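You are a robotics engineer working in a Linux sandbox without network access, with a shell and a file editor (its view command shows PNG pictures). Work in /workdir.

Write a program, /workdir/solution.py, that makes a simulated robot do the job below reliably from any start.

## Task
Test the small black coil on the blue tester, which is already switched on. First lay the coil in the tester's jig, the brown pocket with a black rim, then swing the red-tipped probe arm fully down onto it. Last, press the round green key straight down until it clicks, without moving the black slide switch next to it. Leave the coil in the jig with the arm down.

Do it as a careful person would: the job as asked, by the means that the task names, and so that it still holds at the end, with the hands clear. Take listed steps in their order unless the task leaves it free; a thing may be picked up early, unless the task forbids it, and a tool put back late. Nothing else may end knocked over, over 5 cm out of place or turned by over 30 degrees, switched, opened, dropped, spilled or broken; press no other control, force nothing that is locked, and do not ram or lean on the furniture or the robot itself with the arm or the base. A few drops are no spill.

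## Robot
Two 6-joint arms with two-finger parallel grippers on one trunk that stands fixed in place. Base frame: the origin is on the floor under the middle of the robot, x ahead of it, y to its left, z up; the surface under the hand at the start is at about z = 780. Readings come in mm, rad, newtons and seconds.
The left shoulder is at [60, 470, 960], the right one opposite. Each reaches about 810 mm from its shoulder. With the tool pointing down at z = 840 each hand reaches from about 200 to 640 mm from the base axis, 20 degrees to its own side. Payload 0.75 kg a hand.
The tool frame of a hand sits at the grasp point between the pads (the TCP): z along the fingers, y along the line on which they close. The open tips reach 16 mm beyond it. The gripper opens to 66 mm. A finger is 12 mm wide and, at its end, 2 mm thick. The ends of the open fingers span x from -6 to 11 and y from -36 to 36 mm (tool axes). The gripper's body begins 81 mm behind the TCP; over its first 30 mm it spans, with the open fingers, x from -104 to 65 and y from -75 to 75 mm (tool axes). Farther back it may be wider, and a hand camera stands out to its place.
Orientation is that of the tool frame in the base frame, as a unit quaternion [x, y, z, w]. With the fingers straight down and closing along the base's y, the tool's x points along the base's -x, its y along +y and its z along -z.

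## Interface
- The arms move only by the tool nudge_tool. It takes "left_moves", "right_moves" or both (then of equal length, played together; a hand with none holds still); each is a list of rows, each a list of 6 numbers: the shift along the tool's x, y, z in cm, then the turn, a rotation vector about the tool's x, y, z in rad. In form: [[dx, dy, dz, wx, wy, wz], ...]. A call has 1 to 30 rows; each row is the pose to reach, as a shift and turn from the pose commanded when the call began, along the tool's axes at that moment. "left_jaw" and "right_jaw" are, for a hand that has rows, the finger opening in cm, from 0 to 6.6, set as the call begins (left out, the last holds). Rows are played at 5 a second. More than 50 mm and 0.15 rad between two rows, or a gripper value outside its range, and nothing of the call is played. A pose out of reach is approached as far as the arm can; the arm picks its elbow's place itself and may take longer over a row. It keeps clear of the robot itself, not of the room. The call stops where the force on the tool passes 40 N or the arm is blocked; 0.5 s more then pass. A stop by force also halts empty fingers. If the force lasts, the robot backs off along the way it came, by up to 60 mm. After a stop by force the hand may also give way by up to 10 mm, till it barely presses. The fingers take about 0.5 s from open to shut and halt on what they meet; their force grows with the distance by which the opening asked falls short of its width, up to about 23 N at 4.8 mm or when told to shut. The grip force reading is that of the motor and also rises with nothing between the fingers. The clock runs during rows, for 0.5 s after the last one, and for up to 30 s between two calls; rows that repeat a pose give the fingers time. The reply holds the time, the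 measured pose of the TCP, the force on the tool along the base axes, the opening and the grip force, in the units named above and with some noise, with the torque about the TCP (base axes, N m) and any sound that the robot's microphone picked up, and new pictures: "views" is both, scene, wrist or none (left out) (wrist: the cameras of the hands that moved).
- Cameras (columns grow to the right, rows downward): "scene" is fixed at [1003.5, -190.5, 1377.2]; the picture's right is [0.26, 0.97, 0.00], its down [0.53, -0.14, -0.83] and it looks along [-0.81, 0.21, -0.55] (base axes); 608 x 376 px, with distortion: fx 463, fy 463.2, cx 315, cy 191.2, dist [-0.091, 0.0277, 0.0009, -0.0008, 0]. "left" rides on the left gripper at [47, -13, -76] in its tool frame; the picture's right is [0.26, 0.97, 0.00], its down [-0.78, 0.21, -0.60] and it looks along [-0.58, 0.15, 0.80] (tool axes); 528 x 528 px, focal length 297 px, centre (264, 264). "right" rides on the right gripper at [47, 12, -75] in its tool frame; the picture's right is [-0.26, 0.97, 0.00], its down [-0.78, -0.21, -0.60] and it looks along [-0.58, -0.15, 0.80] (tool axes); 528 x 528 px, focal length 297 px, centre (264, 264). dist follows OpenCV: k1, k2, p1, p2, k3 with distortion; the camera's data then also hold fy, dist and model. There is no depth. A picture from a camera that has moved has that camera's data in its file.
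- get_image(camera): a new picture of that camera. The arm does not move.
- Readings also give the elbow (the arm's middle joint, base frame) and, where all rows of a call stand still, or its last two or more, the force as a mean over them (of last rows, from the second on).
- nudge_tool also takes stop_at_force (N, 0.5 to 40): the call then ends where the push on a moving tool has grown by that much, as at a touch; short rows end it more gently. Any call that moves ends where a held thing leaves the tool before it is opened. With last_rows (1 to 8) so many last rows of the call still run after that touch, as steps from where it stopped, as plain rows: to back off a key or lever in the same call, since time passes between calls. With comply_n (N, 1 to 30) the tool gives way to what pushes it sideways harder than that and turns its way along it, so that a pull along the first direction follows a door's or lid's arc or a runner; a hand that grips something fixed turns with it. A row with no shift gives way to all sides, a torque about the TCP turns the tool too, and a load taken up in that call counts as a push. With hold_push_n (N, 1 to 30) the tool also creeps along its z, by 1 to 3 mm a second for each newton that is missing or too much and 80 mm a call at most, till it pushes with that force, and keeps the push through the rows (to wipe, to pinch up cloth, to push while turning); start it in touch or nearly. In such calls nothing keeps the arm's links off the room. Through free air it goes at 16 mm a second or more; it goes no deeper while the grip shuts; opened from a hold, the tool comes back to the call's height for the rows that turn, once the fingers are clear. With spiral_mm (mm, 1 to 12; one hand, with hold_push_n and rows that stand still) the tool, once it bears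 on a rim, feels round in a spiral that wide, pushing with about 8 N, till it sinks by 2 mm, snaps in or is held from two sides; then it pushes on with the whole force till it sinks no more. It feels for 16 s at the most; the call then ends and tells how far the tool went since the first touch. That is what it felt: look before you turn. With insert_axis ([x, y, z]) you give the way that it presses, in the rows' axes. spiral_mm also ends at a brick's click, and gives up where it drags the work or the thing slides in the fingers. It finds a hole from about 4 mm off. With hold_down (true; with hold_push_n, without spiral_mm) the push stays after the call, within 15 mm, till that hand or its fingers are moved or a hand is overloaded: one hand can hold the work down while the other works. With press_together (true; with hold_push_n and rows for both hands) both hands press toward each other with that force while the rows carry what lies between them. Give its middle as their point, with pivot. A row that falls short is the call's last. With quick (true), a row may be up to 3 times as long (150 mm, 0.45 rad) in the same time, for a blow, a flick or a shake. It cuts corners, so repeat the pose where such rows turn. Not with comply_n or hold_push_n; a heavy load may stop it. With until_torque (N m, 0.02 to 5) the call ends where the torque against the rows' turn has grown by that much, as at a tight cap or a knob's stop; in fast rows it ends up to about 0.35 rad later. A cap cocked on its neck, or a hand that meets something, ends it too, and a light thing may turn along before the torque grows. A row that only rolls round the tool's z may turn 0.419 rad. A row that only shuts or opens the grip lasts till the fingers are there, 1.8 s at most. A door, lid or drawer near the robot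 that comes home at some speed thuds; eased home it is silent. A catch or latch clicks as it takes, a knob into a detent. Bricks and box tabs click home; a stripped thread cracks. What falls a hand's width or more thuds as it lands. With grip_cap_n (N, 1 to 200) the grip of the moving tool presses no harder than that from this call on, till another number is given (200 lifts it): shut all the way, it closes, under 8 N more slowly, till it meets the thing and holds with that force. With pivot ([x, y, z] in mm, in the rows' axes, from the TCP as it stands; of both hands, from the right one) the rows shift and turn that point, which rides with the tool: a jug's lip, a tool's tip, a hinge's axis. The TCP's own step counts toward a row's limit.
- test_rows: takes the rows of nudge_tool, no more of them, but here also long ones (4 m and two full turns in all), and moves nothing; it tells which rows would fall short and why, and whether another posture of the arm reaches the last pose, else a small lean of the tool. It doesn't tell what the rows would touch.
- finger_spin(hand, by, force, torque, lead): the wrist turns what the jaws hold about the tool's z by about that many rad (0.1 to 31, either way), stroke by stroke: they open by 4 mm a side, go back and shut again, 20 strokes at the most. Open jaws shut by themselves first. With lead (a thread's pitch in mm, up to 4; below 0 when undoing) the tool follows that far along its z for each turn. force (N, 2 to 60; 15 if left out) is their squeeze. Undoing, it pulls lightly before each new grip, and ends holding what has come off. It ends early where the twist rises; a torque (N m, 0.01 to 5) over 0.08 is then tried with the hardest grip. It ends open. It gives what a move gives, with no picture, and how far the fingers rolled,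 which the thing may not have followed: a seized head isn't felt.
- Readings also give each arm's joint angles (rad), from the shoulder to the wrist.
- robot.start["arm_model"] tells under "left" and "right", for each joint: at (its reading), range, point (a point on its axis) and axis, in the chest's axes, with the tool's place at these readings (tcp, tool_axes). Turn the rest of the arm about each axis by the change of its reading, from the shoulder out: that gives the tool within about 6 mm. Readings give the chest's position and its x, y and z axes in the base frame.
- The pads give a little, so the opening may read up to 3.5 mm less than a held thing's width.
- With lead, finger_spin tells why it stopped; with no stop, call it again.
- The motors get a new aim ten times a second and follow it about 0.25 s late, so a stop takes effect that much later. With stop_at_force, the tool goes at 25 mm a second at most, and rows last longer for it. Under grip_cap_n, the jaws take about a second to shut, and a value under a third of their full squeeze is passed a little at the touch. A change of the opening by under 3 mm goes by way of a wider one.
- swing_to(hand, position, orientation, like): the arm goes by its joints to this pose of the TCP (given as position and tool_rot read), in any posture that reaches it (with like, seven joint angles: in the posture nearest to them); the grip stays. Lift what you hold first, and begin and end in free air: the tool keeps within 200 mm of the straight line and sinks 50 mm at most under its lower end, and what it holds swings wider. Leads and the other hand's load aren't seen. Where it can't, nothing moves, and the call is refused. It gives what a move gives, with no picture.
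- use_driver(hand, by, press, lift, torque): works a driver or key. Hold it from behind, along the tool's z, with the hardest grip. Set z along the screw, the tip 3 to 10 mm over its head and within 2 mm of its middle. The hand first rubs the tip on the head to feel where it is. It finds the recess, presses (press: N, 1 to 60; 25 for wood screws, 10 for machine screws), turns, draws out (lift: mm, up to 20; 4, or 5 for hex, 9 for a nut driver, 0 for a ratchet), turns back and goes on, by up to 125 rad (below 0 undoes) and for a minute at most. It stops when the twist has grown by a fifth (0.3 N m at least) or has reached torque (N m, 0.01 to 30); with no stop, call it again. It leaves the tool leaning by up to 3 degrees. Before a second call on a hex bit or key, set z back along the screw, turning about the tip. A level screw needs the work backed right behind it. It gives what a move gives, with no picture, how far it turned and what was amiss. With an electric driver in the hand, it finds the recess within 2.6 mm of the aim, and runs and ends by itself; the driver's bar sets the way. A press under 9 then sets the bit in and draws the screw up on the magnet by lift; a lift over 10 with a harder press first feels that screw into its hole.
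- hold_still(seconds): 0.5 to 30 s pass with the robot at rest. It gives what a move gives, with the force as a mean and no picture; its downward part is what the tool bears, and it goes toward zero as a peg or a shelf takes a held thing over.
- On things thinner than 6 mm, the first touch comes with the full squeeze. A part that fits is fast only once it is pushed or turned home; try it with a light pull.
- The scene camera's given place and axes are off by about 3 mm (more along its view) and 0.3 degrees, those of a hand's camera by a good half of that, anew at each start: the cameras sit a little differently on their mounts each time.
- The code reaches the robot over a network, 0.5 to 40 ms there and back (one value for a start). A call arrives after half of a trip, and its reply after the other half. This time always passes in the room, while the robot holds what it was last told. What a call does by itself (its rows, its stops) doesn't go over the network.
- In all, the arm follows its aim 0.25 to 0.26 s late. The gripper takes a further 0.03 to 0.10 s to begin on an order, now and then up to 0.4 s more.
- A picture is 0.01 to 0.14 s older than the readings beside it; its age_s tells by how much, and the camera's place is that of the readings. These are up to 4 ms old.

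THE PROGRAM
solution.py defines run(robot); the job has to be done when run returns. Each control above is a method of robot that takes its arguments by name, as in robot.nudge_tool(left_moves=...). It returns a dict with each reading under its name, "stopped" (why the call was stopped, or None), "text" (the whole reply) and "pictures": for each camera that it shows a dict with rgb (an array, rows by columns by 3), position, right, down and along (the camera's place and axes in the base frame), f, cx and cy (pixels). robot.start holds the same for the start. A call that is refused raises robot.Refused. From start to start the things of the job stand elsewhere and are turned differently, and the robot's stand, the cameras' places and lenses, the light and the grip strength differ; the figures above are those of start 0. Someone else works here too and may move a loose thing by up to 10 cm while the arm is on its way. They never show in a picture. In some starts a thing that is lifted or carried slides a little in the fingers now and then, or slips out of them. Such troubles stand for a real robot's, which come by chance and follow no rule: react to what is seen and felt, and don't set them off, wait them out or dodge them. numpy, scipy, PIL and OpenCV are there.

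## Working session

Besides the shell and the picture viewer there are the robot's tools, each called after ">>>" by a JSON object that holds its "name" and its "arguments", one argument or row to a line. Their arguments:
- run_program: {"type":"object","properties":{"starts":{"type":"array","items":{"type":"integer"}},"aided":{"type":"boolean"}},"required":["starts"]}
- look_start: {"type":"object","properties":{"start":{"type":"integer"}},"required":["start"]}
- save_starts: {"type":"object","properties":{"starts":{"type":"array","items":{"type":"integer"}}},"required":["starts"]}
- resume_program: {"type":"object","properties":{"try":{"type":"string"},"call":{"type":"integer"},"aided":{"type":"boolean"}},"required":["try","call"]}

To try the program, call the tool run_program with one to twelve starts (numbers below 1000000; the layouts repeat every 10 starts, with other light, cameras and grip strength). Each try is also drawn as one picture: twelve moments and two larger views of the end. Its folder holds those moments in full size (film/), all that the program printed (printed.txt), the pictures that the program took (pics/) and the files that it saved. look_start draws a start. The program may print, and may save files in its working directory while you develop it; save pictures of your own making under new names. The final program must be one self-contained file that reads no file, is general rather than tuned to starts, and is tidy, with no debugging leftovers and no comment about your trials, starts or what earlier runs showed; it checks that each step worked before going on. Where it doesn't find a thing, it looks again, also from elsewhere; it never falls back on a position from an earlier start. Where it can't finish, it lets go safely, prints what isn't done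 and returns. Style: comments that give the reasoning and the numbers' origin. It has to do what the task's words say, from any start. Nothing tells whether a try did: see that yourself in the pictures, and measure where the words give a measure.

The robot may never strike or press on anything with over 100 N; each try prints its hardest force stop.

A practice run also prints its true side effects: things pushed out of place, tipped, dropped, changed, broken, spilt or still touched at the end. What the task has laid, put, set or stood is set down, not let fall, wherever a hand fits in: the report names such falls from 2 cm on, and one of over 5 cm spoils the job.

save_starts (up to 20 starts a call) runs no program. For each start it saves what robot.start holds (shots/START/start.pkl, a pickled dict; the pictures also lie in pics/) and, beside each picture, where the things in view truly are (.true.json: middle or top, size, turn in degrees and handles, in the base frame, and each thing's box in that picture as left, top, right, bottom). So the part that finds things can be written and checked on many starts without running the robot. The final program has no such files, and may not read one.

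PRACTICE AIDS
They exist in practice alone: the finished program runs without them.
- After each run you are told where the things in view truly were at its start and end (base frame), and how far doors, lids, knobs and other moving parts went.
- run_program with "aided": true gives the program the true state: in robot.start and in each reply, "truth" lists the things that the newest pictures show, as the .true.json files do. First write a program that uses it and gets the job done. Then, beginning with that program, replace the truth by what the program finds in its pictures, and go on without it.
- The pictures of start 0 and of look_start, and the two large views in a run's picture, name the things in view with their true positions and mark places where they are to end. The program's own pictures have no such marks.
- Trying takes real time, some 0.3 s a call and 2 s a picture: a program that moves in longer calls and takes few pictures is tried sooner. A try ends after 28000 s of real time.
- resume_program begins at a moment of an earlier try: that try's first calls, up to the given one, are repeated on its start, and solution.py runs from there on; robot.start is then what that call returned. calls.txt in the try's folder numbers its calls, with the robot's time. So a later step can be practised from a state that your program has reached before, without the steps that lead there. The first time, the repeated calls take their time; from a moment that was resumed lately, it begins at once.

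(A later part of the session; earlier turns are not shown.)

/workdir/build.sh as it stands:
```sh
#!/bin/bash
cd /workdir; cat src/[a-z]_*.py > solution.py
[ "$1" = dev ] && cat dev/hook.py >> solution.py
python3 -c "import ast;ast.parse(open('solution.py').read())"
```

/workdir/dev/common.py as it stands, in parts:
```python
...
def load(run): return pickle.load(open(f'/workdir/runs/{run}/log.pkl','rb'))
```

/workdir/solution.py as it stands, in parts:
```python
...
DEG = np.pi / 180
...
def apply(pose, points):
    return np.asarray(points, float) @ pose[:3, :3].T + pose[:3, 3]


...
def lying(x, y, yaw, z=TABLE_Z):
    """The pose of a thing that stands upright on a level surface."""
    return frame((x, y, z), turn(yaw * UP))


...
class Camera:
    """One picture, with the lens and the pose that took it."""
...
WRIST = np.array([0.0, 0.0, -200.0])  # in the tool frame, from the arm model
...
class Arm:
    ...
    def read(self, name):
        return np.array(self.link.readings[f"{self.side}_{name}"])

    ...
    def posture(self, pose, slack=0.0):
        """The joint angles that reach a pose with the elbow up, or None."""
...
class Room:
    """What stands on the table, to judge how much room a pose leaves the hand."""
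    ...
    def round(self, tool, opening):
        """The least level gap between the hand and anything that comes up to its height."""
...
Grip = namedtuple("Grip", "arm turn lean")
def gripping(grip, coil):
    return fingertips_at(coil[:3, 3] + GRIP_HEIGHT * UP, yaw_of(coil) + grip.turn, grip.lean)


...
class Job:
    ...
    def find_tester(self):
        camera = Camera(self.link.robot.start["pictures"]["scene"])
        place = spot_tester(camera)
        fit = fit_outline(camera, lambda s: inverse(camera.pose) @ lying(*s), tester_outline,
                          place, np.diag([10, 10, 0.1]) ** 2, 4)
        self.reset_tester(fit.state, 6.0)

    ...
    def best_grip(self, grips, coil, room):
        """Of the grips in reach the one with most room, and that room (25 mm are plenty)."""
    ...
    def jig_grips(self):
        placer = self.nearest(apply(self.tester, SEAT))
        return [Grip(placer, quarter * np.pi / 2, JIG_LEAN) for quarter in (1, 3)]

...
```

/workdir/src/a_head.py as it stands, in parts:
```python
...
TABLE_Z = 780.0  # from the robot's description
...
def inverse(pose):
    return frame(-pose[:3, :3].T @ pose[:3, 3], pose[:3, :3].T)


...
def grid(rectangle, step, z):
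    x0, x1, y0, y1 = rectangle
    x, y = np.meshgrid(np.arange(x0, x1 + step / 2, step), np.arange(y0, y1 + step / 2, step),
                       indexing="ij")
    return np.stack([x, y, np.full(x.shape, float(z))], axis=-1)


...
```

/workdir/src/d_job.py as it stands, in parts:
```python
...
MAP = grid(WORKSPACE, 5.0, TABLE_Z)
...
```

```bash
cd /workdir && cat src/d_job.py dev/hook.py dev/t_plan.py
```

```text
# ---------------------------------------------------------------------- free room

MAP = grid(WORKSPACE, 5.0, TABLE_Z)


class Room:
    """What stands on the table, to judge how much room a pose leaves the hand."""

    def __init__(self, cameras, tester, coil):
        # A cell that any picture shows as bare is bare; specks of dirt do not count.
        bare = np.any([looks_bare(camera, MAP) for camera in cameras], axis=0)
        bare |= np.linalg.norm(MAP[..., :2] - coil[:2, 3], axis=-1) < 32
        clutter = cv2.morphologyEx(np.uint8(~bare), cv2.MORPH_OPEN, np.ones((3, 3))) > 0
        local = apply(inverse(tester), MAP)
        # Heights: the tester's controls, the open cartons, and the raised probe arm.
        self.layers = [(height, 5 * cv2.distanceTransform(np.uint8(~cells), cv2.DIST_L2, 5))
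                       for height, cells in ((50, within(local, CASE, 2)),
                                             (97, clutter & ~within(local, CASE, 12)),
                                             (175, within(local, (25, 75, 28, 62))))]

    def round(self, tool, opening):
        """The least level gap between the hand and anything that comes up to its height."""
        # Discs (tool x, y, z, radius) that cover fingers, rail, camera and motor housing.
        discs = np.array([(x, side * (opening / 2 + y), z, radius) for side in (-1, 1)
                          for x, y, z, radius in ((3, 1, 16, 5), (0, 8, -14, 12), (0, 15, -45, 22))]
                         + [(0, y, -81, 25) for y in (-55, 0, 55)]
                         + [(47, 0, -66, 25), (-50, 0, -81, 22), (-82, 0, -81, 22)])
        centres = apply(tool, discs[:, :3])
        cells = np.clip(np.round((centres - MAP[0, 0])[:, :2] / 5), 0, np.array(MAP.shape[:2]) - 1)
        i, j = cells.astype(int).T
        return min(np.where(centres[:, 2] < TABLE_Z + height + 5, gaps[i, j] - discs[:, 3], 99).min()
                   for height, gaps in self.layers)


# ------------------------------------------------------------------------- the job

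# The estimate that the pictures refine: both arms' joint offsets, then the tester's
# x, y and yaw.
SLOTS = {"left": slice(0, 6), "right": slice(6, 12), "tester": slice(12, 15)}
# The offsets are of a few degrees, and vary a little with the posture.
OFFSET_SPREAD = np.array([1.0, 1.0, 1.5, 2.0, 3.0, 2.5]) * DEG
OFFSET_DRIFT = np.array([0.1, 0.1, 0.15, 0.3, 0.3, 0.3]) * DEG

# Upright, the hand's body would meet the raised probe arm. With the camera toward the
# hinge and this lean it clears it by 30 mm, and the camera looks down into the jig.
JIG_LEAN = 20 * DEG
GRIP_HEIGHT = 8.0  # of the fingertips over the coil's underside: above strip and jig rim
GRIP_OPENING = 46.0  # 11 mm a side round the block
SURVEY = [(350, -200), (330, 0), (350, 200), (480, -330), (480, 330), (260, -330), (260, 330)]

# The hand closes on the coil's sides for a `turn` of 0 or 180 degrees from the coil's
# axis to the hand's heading, and on its ends for 90 or 270.
Grip = namedtuple("Grip", "arm turn lean")


def gripping(grip, coil):
    return fingertips_at(coil[:3, 3] + GRIP_HEIGHT * UP, yaw_of(coil) + grip.turn, grip.lean)


def nudged(pose, change):
    """A coil's pose, shifted along and turned about its own axes through its middle."""
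    middle = COIL_TOP / 2 * UP
    return pose @ frame(middle + change[:3], turn(change[3:])) @ frame(-middle)


def coil_match(fit):
    return (2 * fit.share["black"] + fit.share["brass"] + fit.share["copper"]) / 4


class Job:
    def __init__(self, robot):
        self.link = Link(robot)
        self.state = np.zeros(15)
        self.cov = np.diag([*OFFSET_SPREAD, *OFFSET_SPREAD, 1, 1, 1]) ** 2
        self.arms = [Arm(self.link, side, self.state[SLOTS[side]]) for side in ("left", "right")]
        self.active = None  # the arm that has the table to itself
        self.calibrated = set()
        self.held = None  # the coil's pose in the active hand
        self.views = []

    @property
    def tester(self):
        return lying(*self.state[SLOTS["tester"]])

    # ---- looking

    def reset_tester(self, place, spread):
        slots = SLOTS["tester"]
        self.state[slots] = place
        self.cov[slots], self.cov[:, slots] = 0, 0
        self.cov[slots, slots] = np.diag([spread, spread, spread / 6 * DEG]) ** 2

    def loosened(self, arm):
        cov, slots = self.cov.copy(), SLOTS[arm.side]
        cov[slots, slots] += np.diag(OFFSET_DRIFT ** 2)
        return cov

    def adopt(self, fit, camera):
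        self.state[:], self.cov = fit.state[:15], fit.cov[:15, :15]
        camera.pose = camera.pose_with(camera.arm.offsets)

    def find_tester(self):
        camera = Camera(self.link.robot.start["pictures"]["scene"])
        place = spot_tester(camera)
        fit = fit_outline(camera, lambda s: inverse(camera.pose) @ lying(*s), tester_outline,
                          place, np.diag([10, 10, 0.1]) ** 2, 4)
        self.reset_tester(fit.state, 6.0)

    def see_tester(self, camera):
        """Refine the estimate by a hand's picture of the tester."""
        arm, tester = camera.arm, SLOTS["tester"]

        def attempt(guess):
            fit = fit_outline(camera, lambda s: inverse(camera.pose_with(s[SLOTS[arm.side]]))
                              @ lying(*s[tester]), tester_outline, self.state, self.loosened(arm),
                              12, guess)
            note('tester', camera, fit)
            return fit if fit.matched > 45 and fit.share["panel"] > 0.7 else None

        fit = attempt(self.state) if arm in self.calibrated else None
        if fit is None:
            place = spot_tester(camera)
            if place is not None:
                fit = attempt(np.append(self.state[:12], place))
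        if fit is None:
            raise Setback("the tester is not to be seen")
        self.adopt(fit, camera)

    def fit_coil(self, camera, pose, spread, reach):
        """Fit the coil near a pose, and with it the arm's offsets."""
        slots = SLOTS[camera.arm.side]
        cov = np.pad(self.loosened(camera.arm), (0, 6))
        cov[15:, 15:] = np.diag(spread) ** 2
        fit = fit_outline(camera, lambda s: inverse(camera.pose_with(s[slots])) @ nudged(pose, s[15:]),
                          coil_outline, np.append(self.state, np.zeros(6)), cov, reach)
        return fit, nudged(pose, fit.state[15:])

    def see_coil(self, camera, near=None):
        """The coil's pose on the table by a hand's picture, or None."""
        spread = (15, 15, 0.2, 0.2 * DEG, 0.2 * DEG, 20 * DEG)
        trials = [] if near is None else [[near, near @ frame(axes=turn(90 * DEG * UP))]]
        trials += [[lying(*point[:2], yaw) for yaw in np.arange(6) * 30 * DEG]
                   for _, point in spot_dark_blocks(camera, TABLE_Z)[:4]]
        for poses in trials:
            reach = 6 * camera.focal[0] / np.linalg.norm(poses[0][:3, 3] - camera.pose[:3, 3])
            fit, coil = max((self.fit_coil(camera, pose, spread, reach) for pose in poses),
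                            key=lambda found: coil_match(found[0]))
            note('coil', camera, fit, coil)
            if coil_match(fit) > 0.55:
                self.adopt(fit, camera)
                yaw = yaw_of(coil)
                if near is not None:  # both ends look alike
                    yaw = yaw_of(near) + wrap(yaw - yaw_of(near), np.pi)
                return lying(coil[0, 3], coil[1, 3], yaw)
        return None

    def see_held(self, camera):
        """Measure how the coil sits in the fingers, since it may have slid."""
        across = np.abs(self.held[1, :3])  # the pads leave it free but along and about this axis
        spread = np.append(4 - 3 * across, (3 + 9 * across) * DEG)
        fit = fit_outline(camera, lambda s: inverse(camera.mount) @ nudged(self.held, s),
                          coil_outline, np.zeros(6), np.diag(spread) ** 2, 14)
        note('held', camera, fit, nudged(self.held, fit.state))
        if fit.share["black"] > 0.5:
            self.held = nudged(self.held, fit.state)
        camera.hide(apply(inverse(camera.mount) @ self.held, COIL_BODY), 4)

    # ---- taking turns

    def park(self, arm):
        arm.travel(arm.overview((300, 0.8 * arm.shoulder[1])))

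    def use(self, arm):
        """Give this arm the table; the first time, calibrate it over the tester."""
        if self.active is not arm:
            self.park(next(other for other in self.arms if other is not arm))
            self.active = arm
        if arm not in self.calibrated:
            arm.travel(arm.overview(apply(self.tester, (0, 0, 0))))
            arm.check_mount()
            camera = arm.look()
            self.see_tester(camera)
            self.views.append(camera)
            self.calibrated.add(arm)

    def nearest(self, point):
        return min(self.arms, key=lambda arm: np.linalg.norm(arm.shoulder[:2] - point[:2]))

    # ---- step 1: the coil

    def find_coil(self, hints):
        """Look over likely places, then over the whole table, till a hand sees the coil."""
        scene = Camera(self.link.picture("scene"))
        self.views = [scene]
        likely = [point for _, point in spot_dark_blocks(scene, TABLE_Z)
                  if not within(apply(inverse(self.tester), point), CASE)][:3]
        for arm, point in hints + [(self.nearest(np.array(p)), p) for p in likely + SURVEY]:
            self.use(arm)
            arm.travel(arm.overview(point))
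            camera = arm.look()
            coil = self.see_coil(camera)
            self.views.append(camera)
            if coil is not None:
                return coil
        raise Setback("the coil is not to be seen")

    def best_grip(self, grips, coil, room):
        """Of the grips in reach the one with most room, and that room (25 mm are plenty)."""
        options = [(None, -np.inf, -np.inf)]
        for grip in grips:
            tool = gripping(grip, coil)
            joints = grip.arm.posture(tool)
            if joints is not None and grip.arm.posture(raised(tool, 25)) is not None:
                gap = room.round(tool, GRIP_OPENING)
                options.append((grip, gap, min(gap, 25) - 20 * grip.lean - abs(joints[5])
                                - 3 * abs(np.sin(grip.turn)) + 2 * (grip.arm is self.active)))
        return max(options, key=lambda option: option[2])[:2]

    def jig_grips(self):
        placer = self.nearest(apply(self.tester, SEAT))
        return [Grip(placer, quarter * np.pi / 2, JIG_LEAN) for quarter in (1, 3)]

    def handover(self, grip, coil, room):
        """The pose to set the coil down in so that the hand at the jig can take it."""
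        best, best_merit = None, -np.inf
        start, goal = coil[:3, 3], apply(self.tester, SEAT)
        for point in grid((240, 480, -180, 180), 20, TABLE_Z).reshape(-1, 3):
            detour = np.linalg.norm(point - start) + np.linalg.norm(point - goal)
            for swing, half in product(np.arange(-3, 4) * 30 * DEG, (0, np.pi)):
                pose = lying(*point[:2], yaw_of(self.tester) + np.pi / 2 + swing + half)
                cost = 0.05 * detour + 2 * abs(swing) + abs(wrap(yaw_of(pose) - yaw_of(coil)))
                gap = min(room.round(gripping(grip, pose), GRIP_OPENING), 35)
                if gap - cost > best_merit and grip.arm.posture(raised(gripping(grip, pose), 40)) is not None:
                    taken = self.best_grip(self.jig_grips(), raised(pose, 0), room)[1]
                    if min(gap, taken) - cost > best_merit and min(gap, taken) > 15:
                        best, best_merit = pose, min(gap, taken) - cost
        if best is None:
            raise Setback("there is no bare place for the coil that both hands reach")
        return best

    def pick(self, grip, coil):
        """Take the coil, looking again at each stage of the way down. Returns where it lay."""
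        arm = grip.arm
        self.use(arm)
        arm.grip(GRIP_OPENING)
        arm.travel(arm.drawn_in(raised(gripping(grip, coil), 70)))
        for height in (22, 0, 0):
            seen = self.see_coil(arm.look(), coil)
            if seen is None or np.linalg.norm(seen[:3, 3] - coil[:3, 3]) > 20 or abs(wrap(yaw_of(seen) - yaw_of(coil))) > 20 * DEG:
                raise Setback("the coil is no longer where it was")
            coil = seen
            if arm.miss(raised(gripping(grip, coil), height)) > 2:
                arm.settle(raised(gripping(grip, coil), height))
        arm.grip(0)
        if not 17 < arm.opening < 26:
            raise Setback(f"the fingers shut to {arm.opening:.0f} mm, which is not the coil")
        self.held = inverse(arm.pose()) @ coil
        self.held[1, 3] = 0
        return coil

    def holding_at(self, coil, height=0.0):
        return raised(coil @ inverse(self.held), height)

    def release(self):
        arm = self.active
        arm.grip(36)
        self.held = None
        arm.move(arm.drawn_in(raised(arm.pose(), 45)), step=12)

    def ferry(self, grip, coil, goal, room):
        arm = grip.arm
        coil = self.pick(grip, coil)
        way = arm.path([self.holding_at(coil), self.holding_at(goal)], 10)
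        height = next((h for h in (15, 60) if min(room.round(raised(arm.forward(j), h), 24) for j in way) > 8), 110)
        arm.move(arm.drawn_in(self.holding_at(coil, height)), step=10)
        self.see_held(arm.look())
        arm.move(arm.drawn_in(self.holding_at(goal, height)), self.holding_at(goal, 12), step=20)
        self.see_held(arm.look())
        arm.move(self.holding_at(goal, -2.5), step=4)
        self.release()

    def seat(self):
        """The coil's pose in the jig, with the end foremost that the grip needs."""
        seat = self.tester @ lying(*SEAT[:2], np.pi / 2, SEAT[2])
        if self.held is not None and (seat @ inverse(self.held))[:3, 0] @ self.tester[:3, 0] < 0:
            seat = seat @ frame(axes=turn(np.pi * UP))
        return seat

    def insert(self, grip, coil):
        arm = grip.arm
        coil = self.pick(grip, coil)
        arm.move(self.holding_at(coil, 15), step=8)
        self.see_held(arm.look())
        arm.move(arm.drawn_in(self.holding_at(coil, 68)), self.holding_at(self.seat(), 26), step=20)
        for height in (10, 10, -2):
            camera = arm.look()
            self.see_held(camera)
            self.see_tester(camera)
            goal = self.holding_at(self.seat(), height)
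            if height < 0:
                arm.move(goal, step=3)
            elif arm.miss(goal) > 1.5:
                arm.settle(goal, step=6)
        camera = arm.look()
        self.see_held(camera)
        self.see_tester(camera)
        print('seated at', (inverse(self.seat()) @ arm.pose() @ self.held)[:3, 3])
        self.release()
        camera = arm.look()
        self.see_tester(camera)
        fit, pose = self.fit_coil(camera, self.seat(), (4, 4, 1, 3 * DEG, 3 * DEG, 10 * DEG), 12)
        note('jig', camera, fit, pose)

    def lay_coil(self):
        hints = []
        for _ in range(6):
            try:
                coil = self.find_coil(hints)
                hints = []
                room = Room(self.views, self.tester, coil)
                grip, gap = self.best_grip(self.jig_grips(), coil, room)
                print('jig grip', grip, gap)
                if gap > 10:
                    self.insert(grip, coil)
                    return
                grip, gap = self.best_grip([Grip(arm, quarter * np.pi / 2, lean) for arm in self.arms
                                            for quarter in range(4) for lean in (0, 20 * DEG)], coil, room)
                goal = self.handover(grip, coil, room)
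                print('ferry', grip.arm.side, grip[1:], gap, goal[:3, 3], yaw_of(goal) / DEG)
                self.ferry(grip, coil, goal, room)
                hints = [(self.jig_grips()[0].arm, goal[:3, 3])]
            except Setback as why:
                print(why)
                self.held = None
                self.active.grip(GRIP_OPENING)
        raise Setback("the coil is not in the jig")

    # ---- step 2: the probe arm

    def pinching(self, angle):
        lean = 45 * DEG * angle / PROBE_UP + 5 * DEG
        pose = fingertips_at(apply(self.tester @ probe_pose(angle), (91, 0, 0)), yaw_of(self.tester), lean)
        return pose @ frame((0, 0, 4))

    def see_probe(self, camera):
        fits = [fit_outline(camera, lambda s: inverse(camera.pose) @ self.tester @ probe_pose(s[0]) @ frame(s[1:]),
                            red_tip_outline, np.array([angle, 0, 0, 0]), np.diag([5 * DEG, .5, 1, .5]) ** 2, 12)
                for angle in np.arange(0, 106, 7) * DEG]
        fit = max(fits, key=lambda f: f.matched)
        note('probe', camera, fit)
        return fit.state[0]

    def lower_probe(self):
        arm = self.active
        arm.travel(self.pinching(PROBE_UP) @ frame((0, 0, -70)))
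        for back in (30, 0):
            camera = arm.look()
            self.see_tester(camera)
            self.see_probe(camera)
            arm.settle(self.pinching(PROBE_UP) @ frame((0, 0, -back)))
        self.see_probe(arm.look())
        arm.grip(0, cap=6)
        print('pinch', arm.opening, arm.read('grasp_force'))
        for a in (80, 50, 20):
            arm.move(*[self.pinching(b * DEG) for b in np.linspace(a + 25, a, 6)])
            print(arm.read('ft_force'), arm.opening, arm.miss(self.pinching(a * DEG)))
            self.see_probe(arm.look())
        print(arm.move(*[self.pinching(b * DEG) for b in np.linspace(18, -3, 10)]))
        print(arm.read('ft_force'), arm.opening, arm.miss(self.pinching(0)))
        self.see_probe(arm.look())
        self.release()
        camera = arm.look()
        self.see_tester(camera)
        self.see_probe(camera)

    # ---- step 3: the key

    def press_key(self):
        def over(height):
            return fingertips_at(apply(self.tester, KEY + height * UP), yaw_of(self.tester), lean)

        for lean, arm in product((0, 10 * DEG, 20 * DEG), self.arms):
            if arm.posture(over(30)) is not None:
                break
        self.use(arm)
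        arm.travel(arm.drawn_in(over(50)))
        self.see_tester(arm.look())
        arm.grip(0)
        arm.settle(over(10))
        self.see_tester(arm.look())
        arm.settle(over(4))
        for push in (2, 4, 7, 10, 14):
            text = arm.move(over(-4), step=2, push=push)
            print('push', push, (inverse(over(0)) @ arm.pose())[:3, 3], arm.read('ft_force'))
            if "click" in text:
                print(text)
                break
        arm.look()
        print(arm.move(over(25), step=8))


def run(robot):
    job = Job(robot)
    job.find_tester()
    job.lay_coil()
    job.lower_probe()
    job.press_key()
    job.park(job.active)


# ---- development hook
import pickle, traceback
np.set_printoptions(precision=2, suppress=True, linewidth=170)
_LOG, _NOTES = [], []
def note(tag, camera, fit, pose=None):
    print(f'  [{len(_LOG)}] {tag}', fit.matched, {k: round(float(v), 2) for k, v in fit.share.items() if v},
          '' if pose is None else (pose[:3, 3], turn_vector(pose[:3, :3]) / DEG), fit.state[:1] / DEG if tag == 'probe' else '')
    _NOTES.append((len(_LOG) - 1, tag, dict(pose=camera.pose, mount=getattr(camera, 'mount', None), state=fit.state, obj=pose, share=fit.share)))
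_call = Link.call
def _logged(self, control, **a):
    r = _call(self, control, **a); _LOG.append((control, a, r)); return r
Link.call = _logged
_move = Arm.move
def _mv(self, *poses, **k):
    t = _move(self, *poses, **k)
    print(f'  [{len(_LOG)}] t={self.link.readings["t"]} {self.side} to', apply(poses[-1], FINGERTIP).round(0), 'miss', (apply(self.pose(), FINGERTIP) - apply(poses[-1], FINGERTIP)).round(1), 'F', self.read('ft_force'), 'w', self.opening)
    return t
Arm.move = _mv
_run = run
def run(robot):
    try: _run(robot)
    finally: pickle.dump(dict(start=robot.start, log=_LOG, notes=_NOTES), open('log.pkl', 'wb'))
import time,pickle,types
exec(open('solution.py').read())
st=pickle.load(open('shots/0/start.pkl','rb'))
job=Job(types.SimpleNamespace(start=st)); job.find_tester(); print(job.state[12:])
coil=lying(469,-238,68*DEG); room=Room([Camera(st['pictures']['scene'])],job.tester,coil)
print(job.best_grip(job.jig_grips(),coil,room))
g,gap=job.best_grip([Grip(arm,q*np.pi/2,l) for arm in job.arms for q in range(4) for l in (0,20*DEG)],coil,room); print(g,gap)
t=time.time(); h=job.handover(g,coil,room); print(h[:3,3],yaw_of(h)/DEG,time.time()-t)
for a in (105,50,0): print(job.arms[0].posture(job.pinching(a*DEG)), job.pinching(a*DEG)[:3,3])
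print(job.arms[0].posture(job.pinching(105*DEG)@frame((0,0,-70))))
for arm in job.arms: print(arm.posture(arm.overview(job.tester[:3,3])),arm.posture(arm.overview((300,.8*arm.shoulder[1]))))
```

```bash
cd /workdir && cat > dev/t_plan2.py <<'E'
import time,pickle,types
exec(open('solution.py').read())
st=pickle.load(open('shots/0/start.pkl','rb'))
job=Job(types.SimpleNamespace(start=st)); job.find_tester(); print(job.state[12:])
coil=lying(469,-238,68*DEG); room=Room([Camera(st['pictures']['scene'])],job.tester,coil)
print(job.best_grip(job.jig_grips(),coil,room))
g,gap=job.best_grip([Grip(arm,q*np.pi/2,l) for arm in job.arms for q in range(4) for l in (0,20*DEG)],coil,room); print(g.arm.side,g[1:],gap)
L,R=job.arms
print(L.limits,L.rest,L.axes,L.shoulder)
for y in range(-100,101,40):
  for x in range(240,400,40):
    pose=lying(x,y,90*DEG)
    out=[]
    for jg in job.jig_grips():
        t=gripping(jg,pose); out.append((jg.arm.side, L.posture(t) is not None, round(room.round(t,46)), round(np.linalg.norm(apply(t,WRIST)-L.shoulder))))
    t=gripping(g,pose)
    print(x,y,out,R.posture(t) is not None, round(room.round(t,46)))
im=np.hstack([np.clip(gaps*3,0,255).astype(np.uint8)[::-1,::-1] for h,gaps in room.layers])
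cv2.imwrite('dev/m.png',cv2.resize(im,None,fx=2,fy=2,interpolation=cv2.INTER_NEAREST))
E
./build.sh dev; python3 dev/t_plan2.py
```

```text
[480.82  68.16   0.01]
(None, -inf)
right (1.5707963267948966, 0) 23.0
[[-3.05  3.05]
 [-1.82  1.22]
 [ 0.03  3.11]
 [-3.05  3.05]
 [-1.83  2.2 ]
 [-3.05  3.05]] [ 0.87  0.12  1.3  -0.    1.73  0.87] [[ 0.    0.   -1.  ]
 [ 0.77  0.64  0.  ]
 [ 0.77  0.64  0.  ]
 [-0.64  0.76 -0.15]
 [ 0.77  0.64  0.  ]
 [ 0.01 -0.01  1.  ]] [ 60.  470.2 960. ]
240 -100 [('left', False, -25, 626), ('left', False, -25, 580)] True -25
280 -100 [('left', False, -25, 644), ('left', False, -25, 589)] True -25
320 -100 [('left', False, -14, 663), ('left', False, -25, 600)] True -25
360 -100 [('left', False, 0, 684), ('left', False, -22, 613)] True -4
240 -60 [('left', False, -25, 590), ('left', True, -25, 541)] True -25
280 -60 [('left', False, -25, 608), ('left', True, -25, 550)] True -25
320 -60 [('left', False, -14, 629), ('left', True, -25, 562)] True -25
360 -60 [('left', False, -25, 651), ('left', False, -22, 576)] True -4
240 -20 [('left', True, -25, 554), ('left', True, -25, 502)] True -25
280 -20 [('left', True, -25, 574), ('left', True, -25, 512)] True -25
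320 -20 [('left', False, -22, 595), ('left', True, -25, 524)] True -25
360 -20 [('left', False, -25, 619), ('left', True, -22, 539)] True -3
240 20 [('left', True, -25, 519), ('left', True, -25, 463)] True -25
280 20 [('left', True, -25, 540), ('left', True, -25, 473)] True -25
320 20 [('left', True, -22, 563), ('left', True, -25, 487)] True -25
360 20 [('left', False, -25, 588), ('left', True, -22, 503)] False -4
240 60 [('left', True, -25, 485), ('left', True, -25, 424)] True -25
280 60 [('left', True, -25, 507), ('left', True, -25, 436)] False -22
320 60 [('left', True, -22, 532), ('left', True, -25, 450)] False -25
360 60 [('left', True, -25, 558), ('left', True, -22, 468)] False -7
240 100 [('left', True, -25, 452), ('left', True, -25, 385)] False -25
280 100 [('left', True, -25, 475), ('left', True, -25, 398)] False -22
320 100 [('left', True, -22, 501), ('left', True, -25, 414)] False -25
360 100 [('left', True, -25, 529), ('left', True, -22, 433)] False -7
```

View /workdir/start0/pics/000_scene.png

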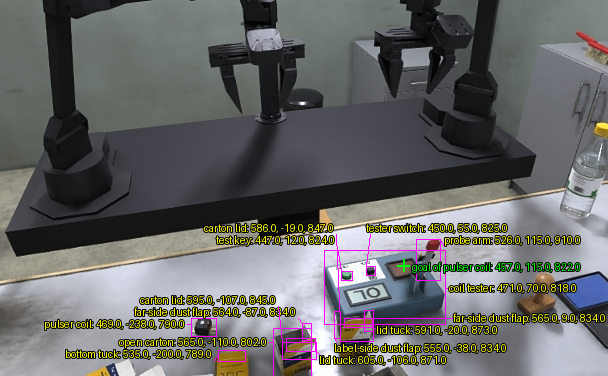

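View /workdir/dev/m.png

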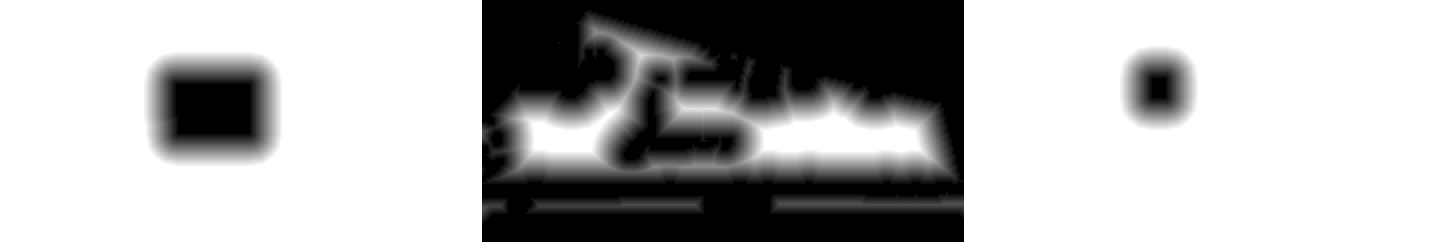

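```bash
cd /workdir && python3 - <<'E'
s=open('src/d_job.py').read()
s=s.replace("""        local = apply(inverse(tester), MAP)
        # Heights""","""        self.footing = 5 * cv2.distanceTransform(np.uint8(~clutter), cv2.DIST_L2, 5)
        # Toward the robot the table ends in a straight edge, and beyond it nothing stands.
        rows = (~clutter).mean(axis=1)
        off = (rows < 0.3 * rows.max()) & (np.arange(len(rows)) < rows.argmax())
        edge = np.flatnonzero(off).max(initial=0) + 2
        clutter[:edge], self.footing[:edge] = False, 0
        local = apply(inverse(tester), MAP)
        # Heights""")
s=s.replace("""        cells = np.clip(np.round((centres - MAP[0, 0])[:, :2] / 5), 0, np.array(MAP.shape[:2]) - 1)
        i, j = cells.astype(int).T
""","""        i, j = cell_of(centres)
""")
s=s.replace("""class Room:""","""def cell_of(points):
    cells = np.clip(np.round((points - MAP[0, 0])[..., :2] / 5), 0, np.array(MAP.shape[:2]) - 1)
    return tuple(cells.astype(int).T)


class Room:""")
s=s.replace("""            detour = np.linalg.norm(point - start)""","""            if room.footing[cell_of(point)] < 35:
                continue
            detour = np.linalg.norm(point - start)""")
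s=s.replace("grid((240, 480, -180, 180), 20, TABLE_Z)","grid((240, 480, -180, 180), 10, TABLE_Z)")
open('src/d_job.py','w').write(s)
E
./build.sh dev
```

```text
(no output)
```

>>> {"name": "run_program", "arguments": {
  "starts": [0],
  "aided": true
}}

```text
start 0: the program crashed; ended at 66 s after 59 calls; force stops 0; side effects: none; picture: runs/005_start0/film.png
truly, at the start (base frame, mm): pulser coil middle [469.0, -238.0, 790.0], turned 68.0 degrees; tester jig top [457.0, 115.0, 822.0], turned -90.0 degrees; probe arm middle [526.0, 115.0, 910.0], turned to 105.0 degrees (shut 0.0, open 105.0); test key middle [447.0, 12.0, 824.0], slid to -0.0 (shut 0.0, open 4.0); tester switch middle [450.0, 55.0, 825.0], slid to 16.0 (shut 0.0, open 16.0); coil tester middle [471.0, 70.0, 818.0], turned -90.0 degrees; label-side dust flap middle [555.0, -38.0, 834.0], turned to -11.5 degrees (shut 90.0, open 0.0); far-side dust flap middle [564.0, -87.0, 834.0], turned to -6.1 degrees (shut 90.0, open 0.0); label-side dust flap middle [566.0, -134.0, 834.0], turned to -11.9 degrees (shut 90.0, open 0.0); lid tuck middle [591.0, -20.0, 873.0], turned to 15.3 degrees (shut 90.0, open 0.0); lid tuck middle [605.0, -106.0, 871.0], turned to 15.3 degrees (shut 90.0, open 0.0); far-side dust flap middle [565.0, 9.0, 834.0], turned to -14.8 degrees (shut 90.0, open 0.0); carton lid middle [586.0, -19.0, 847.0], turned to -14.3 degrees (shut 90.0, open 0.0); carton lid middle [595.0, -107.0, 845.0], turned to -24.4 degrees (shut 90.0, open 0.0); bottom tuck middle [535.0, -200.0, 789.0], turned to 0.0 degrees (shut 90.0, open 0.0); open carton middle [565.0, -110.0, 802.0], turned -84.0 degrees
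truly, at the end (base frame, mm): pulser coil middle [345.0, -76.0, 790.0], turned 60.0 degrees; tester jig top [457.0, 115.0, 822.0], turned -90.0 degrees; probe arm middle [526.0, 115.0, 910.0], turned to 105.0 degrees (shut 0.0, open 105.0); test key middle [447.0, 12.0, 824.0], slid to -0.0 (shut 0.0, open 4.0); tester switch middle [450.0, 55.0, 825.0], slid to 16.0 (shut 0.0, open 16.0); coil tester middle [471.0, 70.0, 818.0], turned -90.0 degrees; far-side dust flap middle [565.0, 9.0, 834.0], turned to -14.8 degrees (shut 90.0, open 0.0); lid tuck middle [591.0, -20.0, 873.0], turned to 15.3 degrees (shut 90.0, open 0.0); carton lid middle [586.0, -19.0, 847.0], turned to -14.3 degrees (shut 90.0, open 0.0); label-side dust flap middle [555.0, -38.0, 834.0], turned to -11.5 degrees (shut 90.0, open 0.0); open carton middle [560.0, -15.0, 802.0], turned -99.0 degrees; far-side dust flap middle [564.0, -87.0, 834.0], turned to -6.1 degrees (shut 90.0, open 0.0); far-side dust flap middle [661.0, 19.0, 834.0], turned to -16.0 degrees (shut 90.0, open 0.0); lid tuck middle [605.0, -106.0, 871.0], turned to 15.3 degrees (shut 90.0, open 0.0); rubber stamp middle [570.0, 320.0, 819.0], turned -82.0 degrees; top far-side dust flap middle [551.0, -348.0, 822.0], turned to 9.0 degrees (shut 90.0, open 0.0)
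truly, parts that move: probe arm turns from 0 (shut) to 105 (open) degrees: 105 at the start, 105 to 105 on the way, 105 at the end; test key slides from 0 (shut) to 4 (open) mm: -0 at the start, -0 to -0 on the way, -0 at the end; tester switch slides from 0 (shut) to 16 (open) mm: 16 at the start, 16 to 16 on the way, 16 at the end; label-side dust flap turns from 90 (shut) to 0 (open) degrees: -11.5 at the start, -11.5 to -11.5 on the way, -11.5 at the end; far-side dust flap turns from 90 (shut) to 0 (open) degrees: -6.1 at the start, -6.1 to -6.1 on the way, -6.1 at the end; label-side dust flap turns from 90 (shut) to 0 (open) degrees: -11.9 at the start, -11.9 to -11.9 on the way, -11.9 at the end; lid tuck turns from 90 (shut) to 0 (open) degrees: 15.3 at the start, 15.3 to 15.3 on the way, 15.3 at the end; lid tuck turns from 90 (shut) to 0 (open) degrees: 15.3 at the start, 15.3 to 15.3 on the way, 15.3 at the end
9. -168.  788.] miss [-1.3 -0.4  1.2] F [3.5 5.6 5.9] w 45.9
  [26] t=33.6 right to [ 439. -168.  788.] miss [1.3 0.9 1.7] F [-9.2 -9.4  2.7] w 45.9
  [27] t=34.3 right to [ 439. -168.  788.] miss [1.6 1.4 2.7] F [-14.  -12.6   2.4] w 45.9
  [28] coil 79 {'black': 0.89, 'brass': 0.75, 'copper': 0.95} (array([ 439.48, -167.69,  780.  ]), array([-0.02,  0.  , 68.99])) 
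  [29] t=35.3 right to [ 439. -168.  788.] miss [0.6 1.1 2.1] F [-18.  -16.2   1.7] w 45.9
  [30] t=36.0 right to [ 439. -168.  788.] miss [ 0.1 -0.4 -0.7] F [3.2 4.5 4.8] w 45.9
  [32] t=38.9 right to [ 439. -169.  801.] miss [3.  2.6 3.5] F [-2.8 -1.7 -8.8] w 23.1
  [33] held 55 {'black': 0.86, 'brass': 0.77, 'copper': 0.85} (array([ 0.97,  0.64, 21.52]), array([  1.65, 160.21,  -1.22])) 
  [34] t=41.1 right to [350. -80. 798.] miss [-0.1 -3.6 -2.6] F [-4.3 -7.1  2.5] w 23.1
  [35] held 59 {'black': 0.91, 'brass': 0.81, 'copper': 0.9} (array([ 1.07,  0.27, 21.34]), array([  1.42, 160.48,  -1.17])) 
  [36] t=42.5 right to [350. -80. 783.] miss [1.4 1.1 4.4] F [-12.5 -18.    8.4] w 23.1
  [38] t=46.6 right to [350. -81. 833.] miss [ -0.8  -0.5 -11.6] F [-1.3 -4.5 -7.5] w 36.0
  [40] t=50.3 right to [ 300. -376.  985.] miss [-4.  -2.2  2.6] F [10.1  5.4  4.7] w 36.0
  [41] t=52.8 left to [427. 120. 985.] miss [ 0.2  2.6 -6.5] F [-16.   16.4  -8.5] w 66.0
  [43] tester 2 {'display': 0.05}  
the tester is not to be seen
  [46] t=56.4 left to [427. 120. 985.] miss [ 0.2  1.  -1.7] F [ 7.1 -6.6 -1.9] w 45.9
  [48] tester 22 {'panel': 0.17, 'display': 0.17, 'jig': 0.13}  
the tester is not to be seen
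  [51] t=59.8 left to [427. 120. 985.] miss [-1. -0.  0.] F [ 21.2 -18.7   6.4] w 45.9
  [53] tester 21 {'panel': 0.2, 'display': 0.13, 'jig': 0.13}  
the tester is not to be seen
  [56] t=63.2 left to [427. 120. 985.] miss [-0.9  0.6 -0.9] F [-17.6  16.   -8.1] w 45.9
  [58] tester 22 {'panel': 0.17, 'display': 0.17, 'jig': 0.13}  
the tester is not to be seen
Traceback (most recent call last):
  File "solution.py", line 1113, in run
    try: _run(robot)
         ~~~~^^^^^^^
  File "solution.py", line 1087, in run
    job.lay_coil()
    ~~~~~~~~~~~~^^
  File "solution.py", line 1018, in lay_coil
    raise Setback("the coil is not in the jig")
<run_path>.Setback: the coil is not in the jig
```

```bash
cd /workdir && cat runs/005_start0/printed.txt | head -60; ls runs/005_start0 runs/005_start0/pics
```

```text
  [2] t=3.0 left to [300. 376. 985.] miss [-1.1 -2.4  3.6] F [10.4 -5.3  4.7] w 66.0
  [3] t=5.3 right to [372. -71. 985.] miss [1.9 2.5 3.8] F [-15.5 -20.3  -8.4] w 66.0
  [5] tester 171 {'panel': 1.0, 'display': 1.0, 'jig': 0.98, 'key': 0.15}  
  [6] t=7.8 right to [ 488. -240.  985.] miss [0.4 1.4 1.1] F [-10.9  -6.4  -2.8] w 66.0
  [7] coil 82 {'black': 1.0, 'brass': 0.75, 'copper': 0.95} (array([ 472.48, -244.23,  780.01]), array([-0.05, -0.02, 68.41])) 
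jig grip None -inf
ferry right (1.5707963267948966, 0) 23.0 [360. -50. 780.] 90.25946949305916
  [9] t=14.2 right to [ 472. -244.  858.] miss [ 1.3 -2.   2.7] F [4.2 1.1 5.5] w 45.9
  [10] coil 78 {'black': 0.98, 'brass': 0.75, 'copper': 0.85} (array([ 476.99, -243.24,  780.02]), array([ 0.01,  0.02, 68.27])) 
  [11] t=16.0 right to [ 477. -243.  810.] miss [-0.5 -0.8 -1.2] F [-1.4 -1.7  5. ] w 45.9
  [12] t=16.7 right to [ 477. -243.  810.] miss [-1.2 -0.6 -1.9] F [17.4  9.2 -3.2] w 45.9
  [13] t=17.4 right to [ 477. -243.  810.] miss [0.2 0.6 1.5] F [-0.1  0.1 -8.4] w 45.9
  [14] coil 0 {} (array([ 476.99, -243.24,  780.  ]), array([ 0.  ,  0.  , 68.27])) 
  [14] coil 28 {'black': 0.35, 'brass': 0.47, 'copper': 0.1} (array([ 658.35, -341.04,  780.01]), array([ -0.02,  -0.  , 121.84])) 
  [14] coil 36 {'black': 0.46, 'brass': 0.53, 'copper': 0.15} (array([ 611.63, -372.17,  779.99]), array([  0.  ,  -0.01, 111.94])) 
  [14] coil 0 {} (array([ 508., -232.,  780.]), array([0., 0., 0.])) 
  [14] coil 32 {'black': 0.41, 'brass': 0.29, 'copper': 0.3} (array([ 589.35, -309.02,  780.  ]), array([ -0.  ,  -0.01, 152.14])) 
the coil is no longer where it was
  [17] t=23.8 right to [ 454. -168.  985.] miss [-0.1 -2.   1.4] F [-19.3 -14.   -6.6] w 45.9
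  [18] coil 84 {'black': 1.0, 'brass': 0.82, 'copper': 0.95} (array([ 436.82, -169.78,  780.01]), array([-0.05, -0.01, 69.78])) 
jig grip None -inf
ferry right (3.141592653589793, 0.3490658503988659) 20.9844970703125 [350. -80. 780.] 60.313674668305005
  [20] t=28.9 right to [ 437. -170.  858.] miss [1.4 1.7 1.7] F [-10.4  -8.7   1.4] w 45.9
  [21] coil 81 {'black': 0.98, 'brass': 0.82, 'copper': 0.85} (array([ 438.51, -168.02,  780.02]), array([-0.02,  0.01, 69.82])) 
  [22] t=30.6 right to [ 439. -168.  810.] miss [ 1.2  1.2 -0.3] F [4.5 4.1 6.1] w 45.9
  [23] t=31.5 right to [ 439. -168.  810.] miss [ 0.2  0.4 -0.1] F [18.4 15.9 -4.7] w 45.9
  [24] coil 86 {'black': 0.98, 'brass': 0.82, 'copper': 0.95} (array([ 438.82, -168.02,  780.01]), array([-0.04,  0.01, 69.72])) 
  [25] t=32.8 right to [ 439. -168.  788.] miss [-1.3 -0.4  1.2] F [3.5 5.6 5.9] w 45.9
  [26] t=33.6 right to [ 439. -168.  788.] miss [1.3 0.9 1.7] F [-9.2 -9.4  2.7] w 45.9
  [27] t=34.3 right to [ 439. -168.  788.] miss [1.6 1.4 2.7] F [-14.  -12.6   2.4] w 45.9
  [28] coil 79 {'black': 0.89, 'brass': 0.75, 'copper': 0.95} (array([ 439.48, -167.69,  780.  ]), array([-0.02,  0.  , 68.99])) 
  [29] t=35.3 right to [ 439. -168.  788.] miss [0.6 1.1 2.1] F [-18.  -16.2   1.7] w 45.9
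  [30] t=36.0 right to [ 439. -168.  788.] miss [ 0.1 -0.4 -0.7] F [3.2 4.5 4.8] w 45.9
  [32] t=38.9 right to [ 439. -169.  801.] miss [3.  2.6 3.5] F [-2.8 -1.7 -8.8] w 23.1
  [33] held 55 {'black': 0.86, 'brass': 0.77, 'copper': 0.85} (array([ 0.97,  0.64, 21.52]), array([  1.65, 160.21,  -1.22])) 
  [34] t=41.1 right to [350. -80. 798.] miss [-0.1 -3.6 -2.6] F [-4.3 -7.1  2.5] w 23.1
  [35] held 59 {'black': 0.91, 'brass': 0.81, 'copper': 0.9} (array([ 1.07,  0.27, 21.34]), array([  1.42, 160.48,  -1.17])) 
  [36] t=42.5 right to [350. -80. 783.] miss [1.4 1.1 4.4] F [-12.5 -18.    8.4] w 23.1
  [38] t=46.6 right to [350. -81. 833.] miss [ -0.8  -0.5 -11.6] F [-1.3 -4.5 -7.5] w 36.0
  [40] t=50.3 right to [ 300. -376.  985.] miss [-4.  -2.2  2.6] F [10.1  5.4  4.7] w 36.0
  [41] t=52.8 left to [427. 120. 985.] miss [ 0.2  2.6 -6.5] F [-16.   16.4  -8.5] w 66.0
  [43] tester 2 {'display': 0.05}  
the tester is not to be seen
  [46] t=56.4 left to [427. 120. 985.] miss [ 0.2  1.  -1.7] F [ 7.1 -6.6 -1.9] w 45.9
  [48] tester 22 {'panel': 0.17, 'display': 0.17, 'jig': 0.13}  
the tester is not to be seen
  [51] t=59.8 left to [427. 120. 985.] miss [-1. -0.  0.] F [ 21.2 -18.7   6.4] w 45.9
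  [53] tester 21 {'panel': 0.2, 'display': 0.13, 'jig': 0.13}  
the tester is not to be seen
  [56] t=63.2 left to [427. 120. 985.] miss [-0.9  0.6 -0.9] F [-17.6  16.   -8.1] w 45.9
  [58] tester 22 {'panel': 0.17, 'display': 0.17, 'jig': 0.13}  
the tester is not to be seen
Traceback (most recent call last):
  File "solution.py", line 1113, in run
    try: _run(robot)
         ~~~~^^^^^^^
runs/005_start0:
calls.txt
film
film.png
log.pkl
pics
printed.txt
solution.py

runs/005_start0/pics:
000_left.json
000_left.png
000_right.json
000_right.png
000_scene.json
000_scene.png
001_scene.json
001_scene.png
004_right.json
004_right.png
005_right.json
005_right.png
008_right.json
008_right.png
012_right.json
012_right.png
016_right.json
016_right.png
019_scene.json
019_scene.png
021_right.json
021_right.png
025_right.json
025_right.png
029_right.json
029_right.png
033_right.json
033_right.png
039_right.json
039_right.png
041_right.json
041_right.png
046_scene.json
046_scene.png
050_left.json
050_left.png
051_left.json
051_left.png
053_scene.json
053_scene.png
055_left.json
055_left.png
056_left.json
056_left.png
058_scene.json
058_scene.png
060_left.json
060_left.png
061_left.json
061_left.png
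063_scene.json
063_scene.png
065_left.json
065_left.png
066_left.json
066_left.png
```

View /workdir/runs/005_start0/film.png

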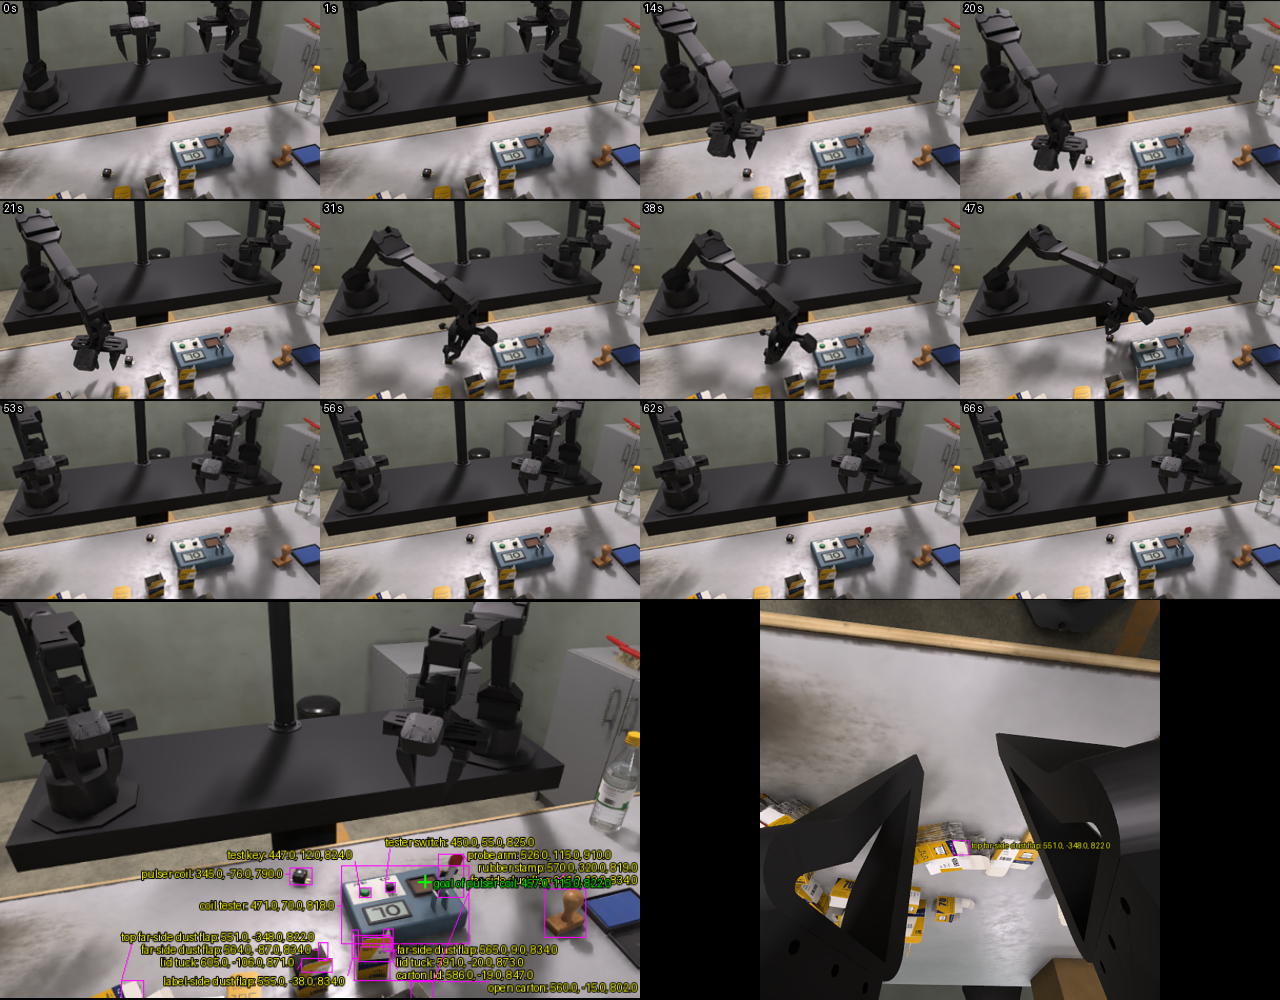

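```bash
cd /workdir && P=runs/005_start0/pics; python3 dev/mont.py dev/m.png 3 0.8 $P/004_right.png $P/005_right.png $P/008_right.png $P/021_right.png $P/050_left.png $P/056_left.png; cat dev/mont.py
```

```text
import sys
from PIL import Image
out=sys.argv[1]; nc=int(sys.argv[2]); sc=float(sys.argv[3])
ims=[Image.open(f).convert('RGB') for f in sys.argv[4:]]
ims=[i.resize((int(i.size[0]*sc),int(i.size[1]*sc)),Image.LANCZOS) for i in ims]
w=max(i.size[0] for i in ims);h=max(i.size[1] for i in ims)
M=Image.new('RGB',(w*nc,h*((len(ims)+nc-1)//nc)))
for i,im in enumerate(ims): M.paste(im,((i%nc)*w,(i//nc)*h))
M.save(out)
```

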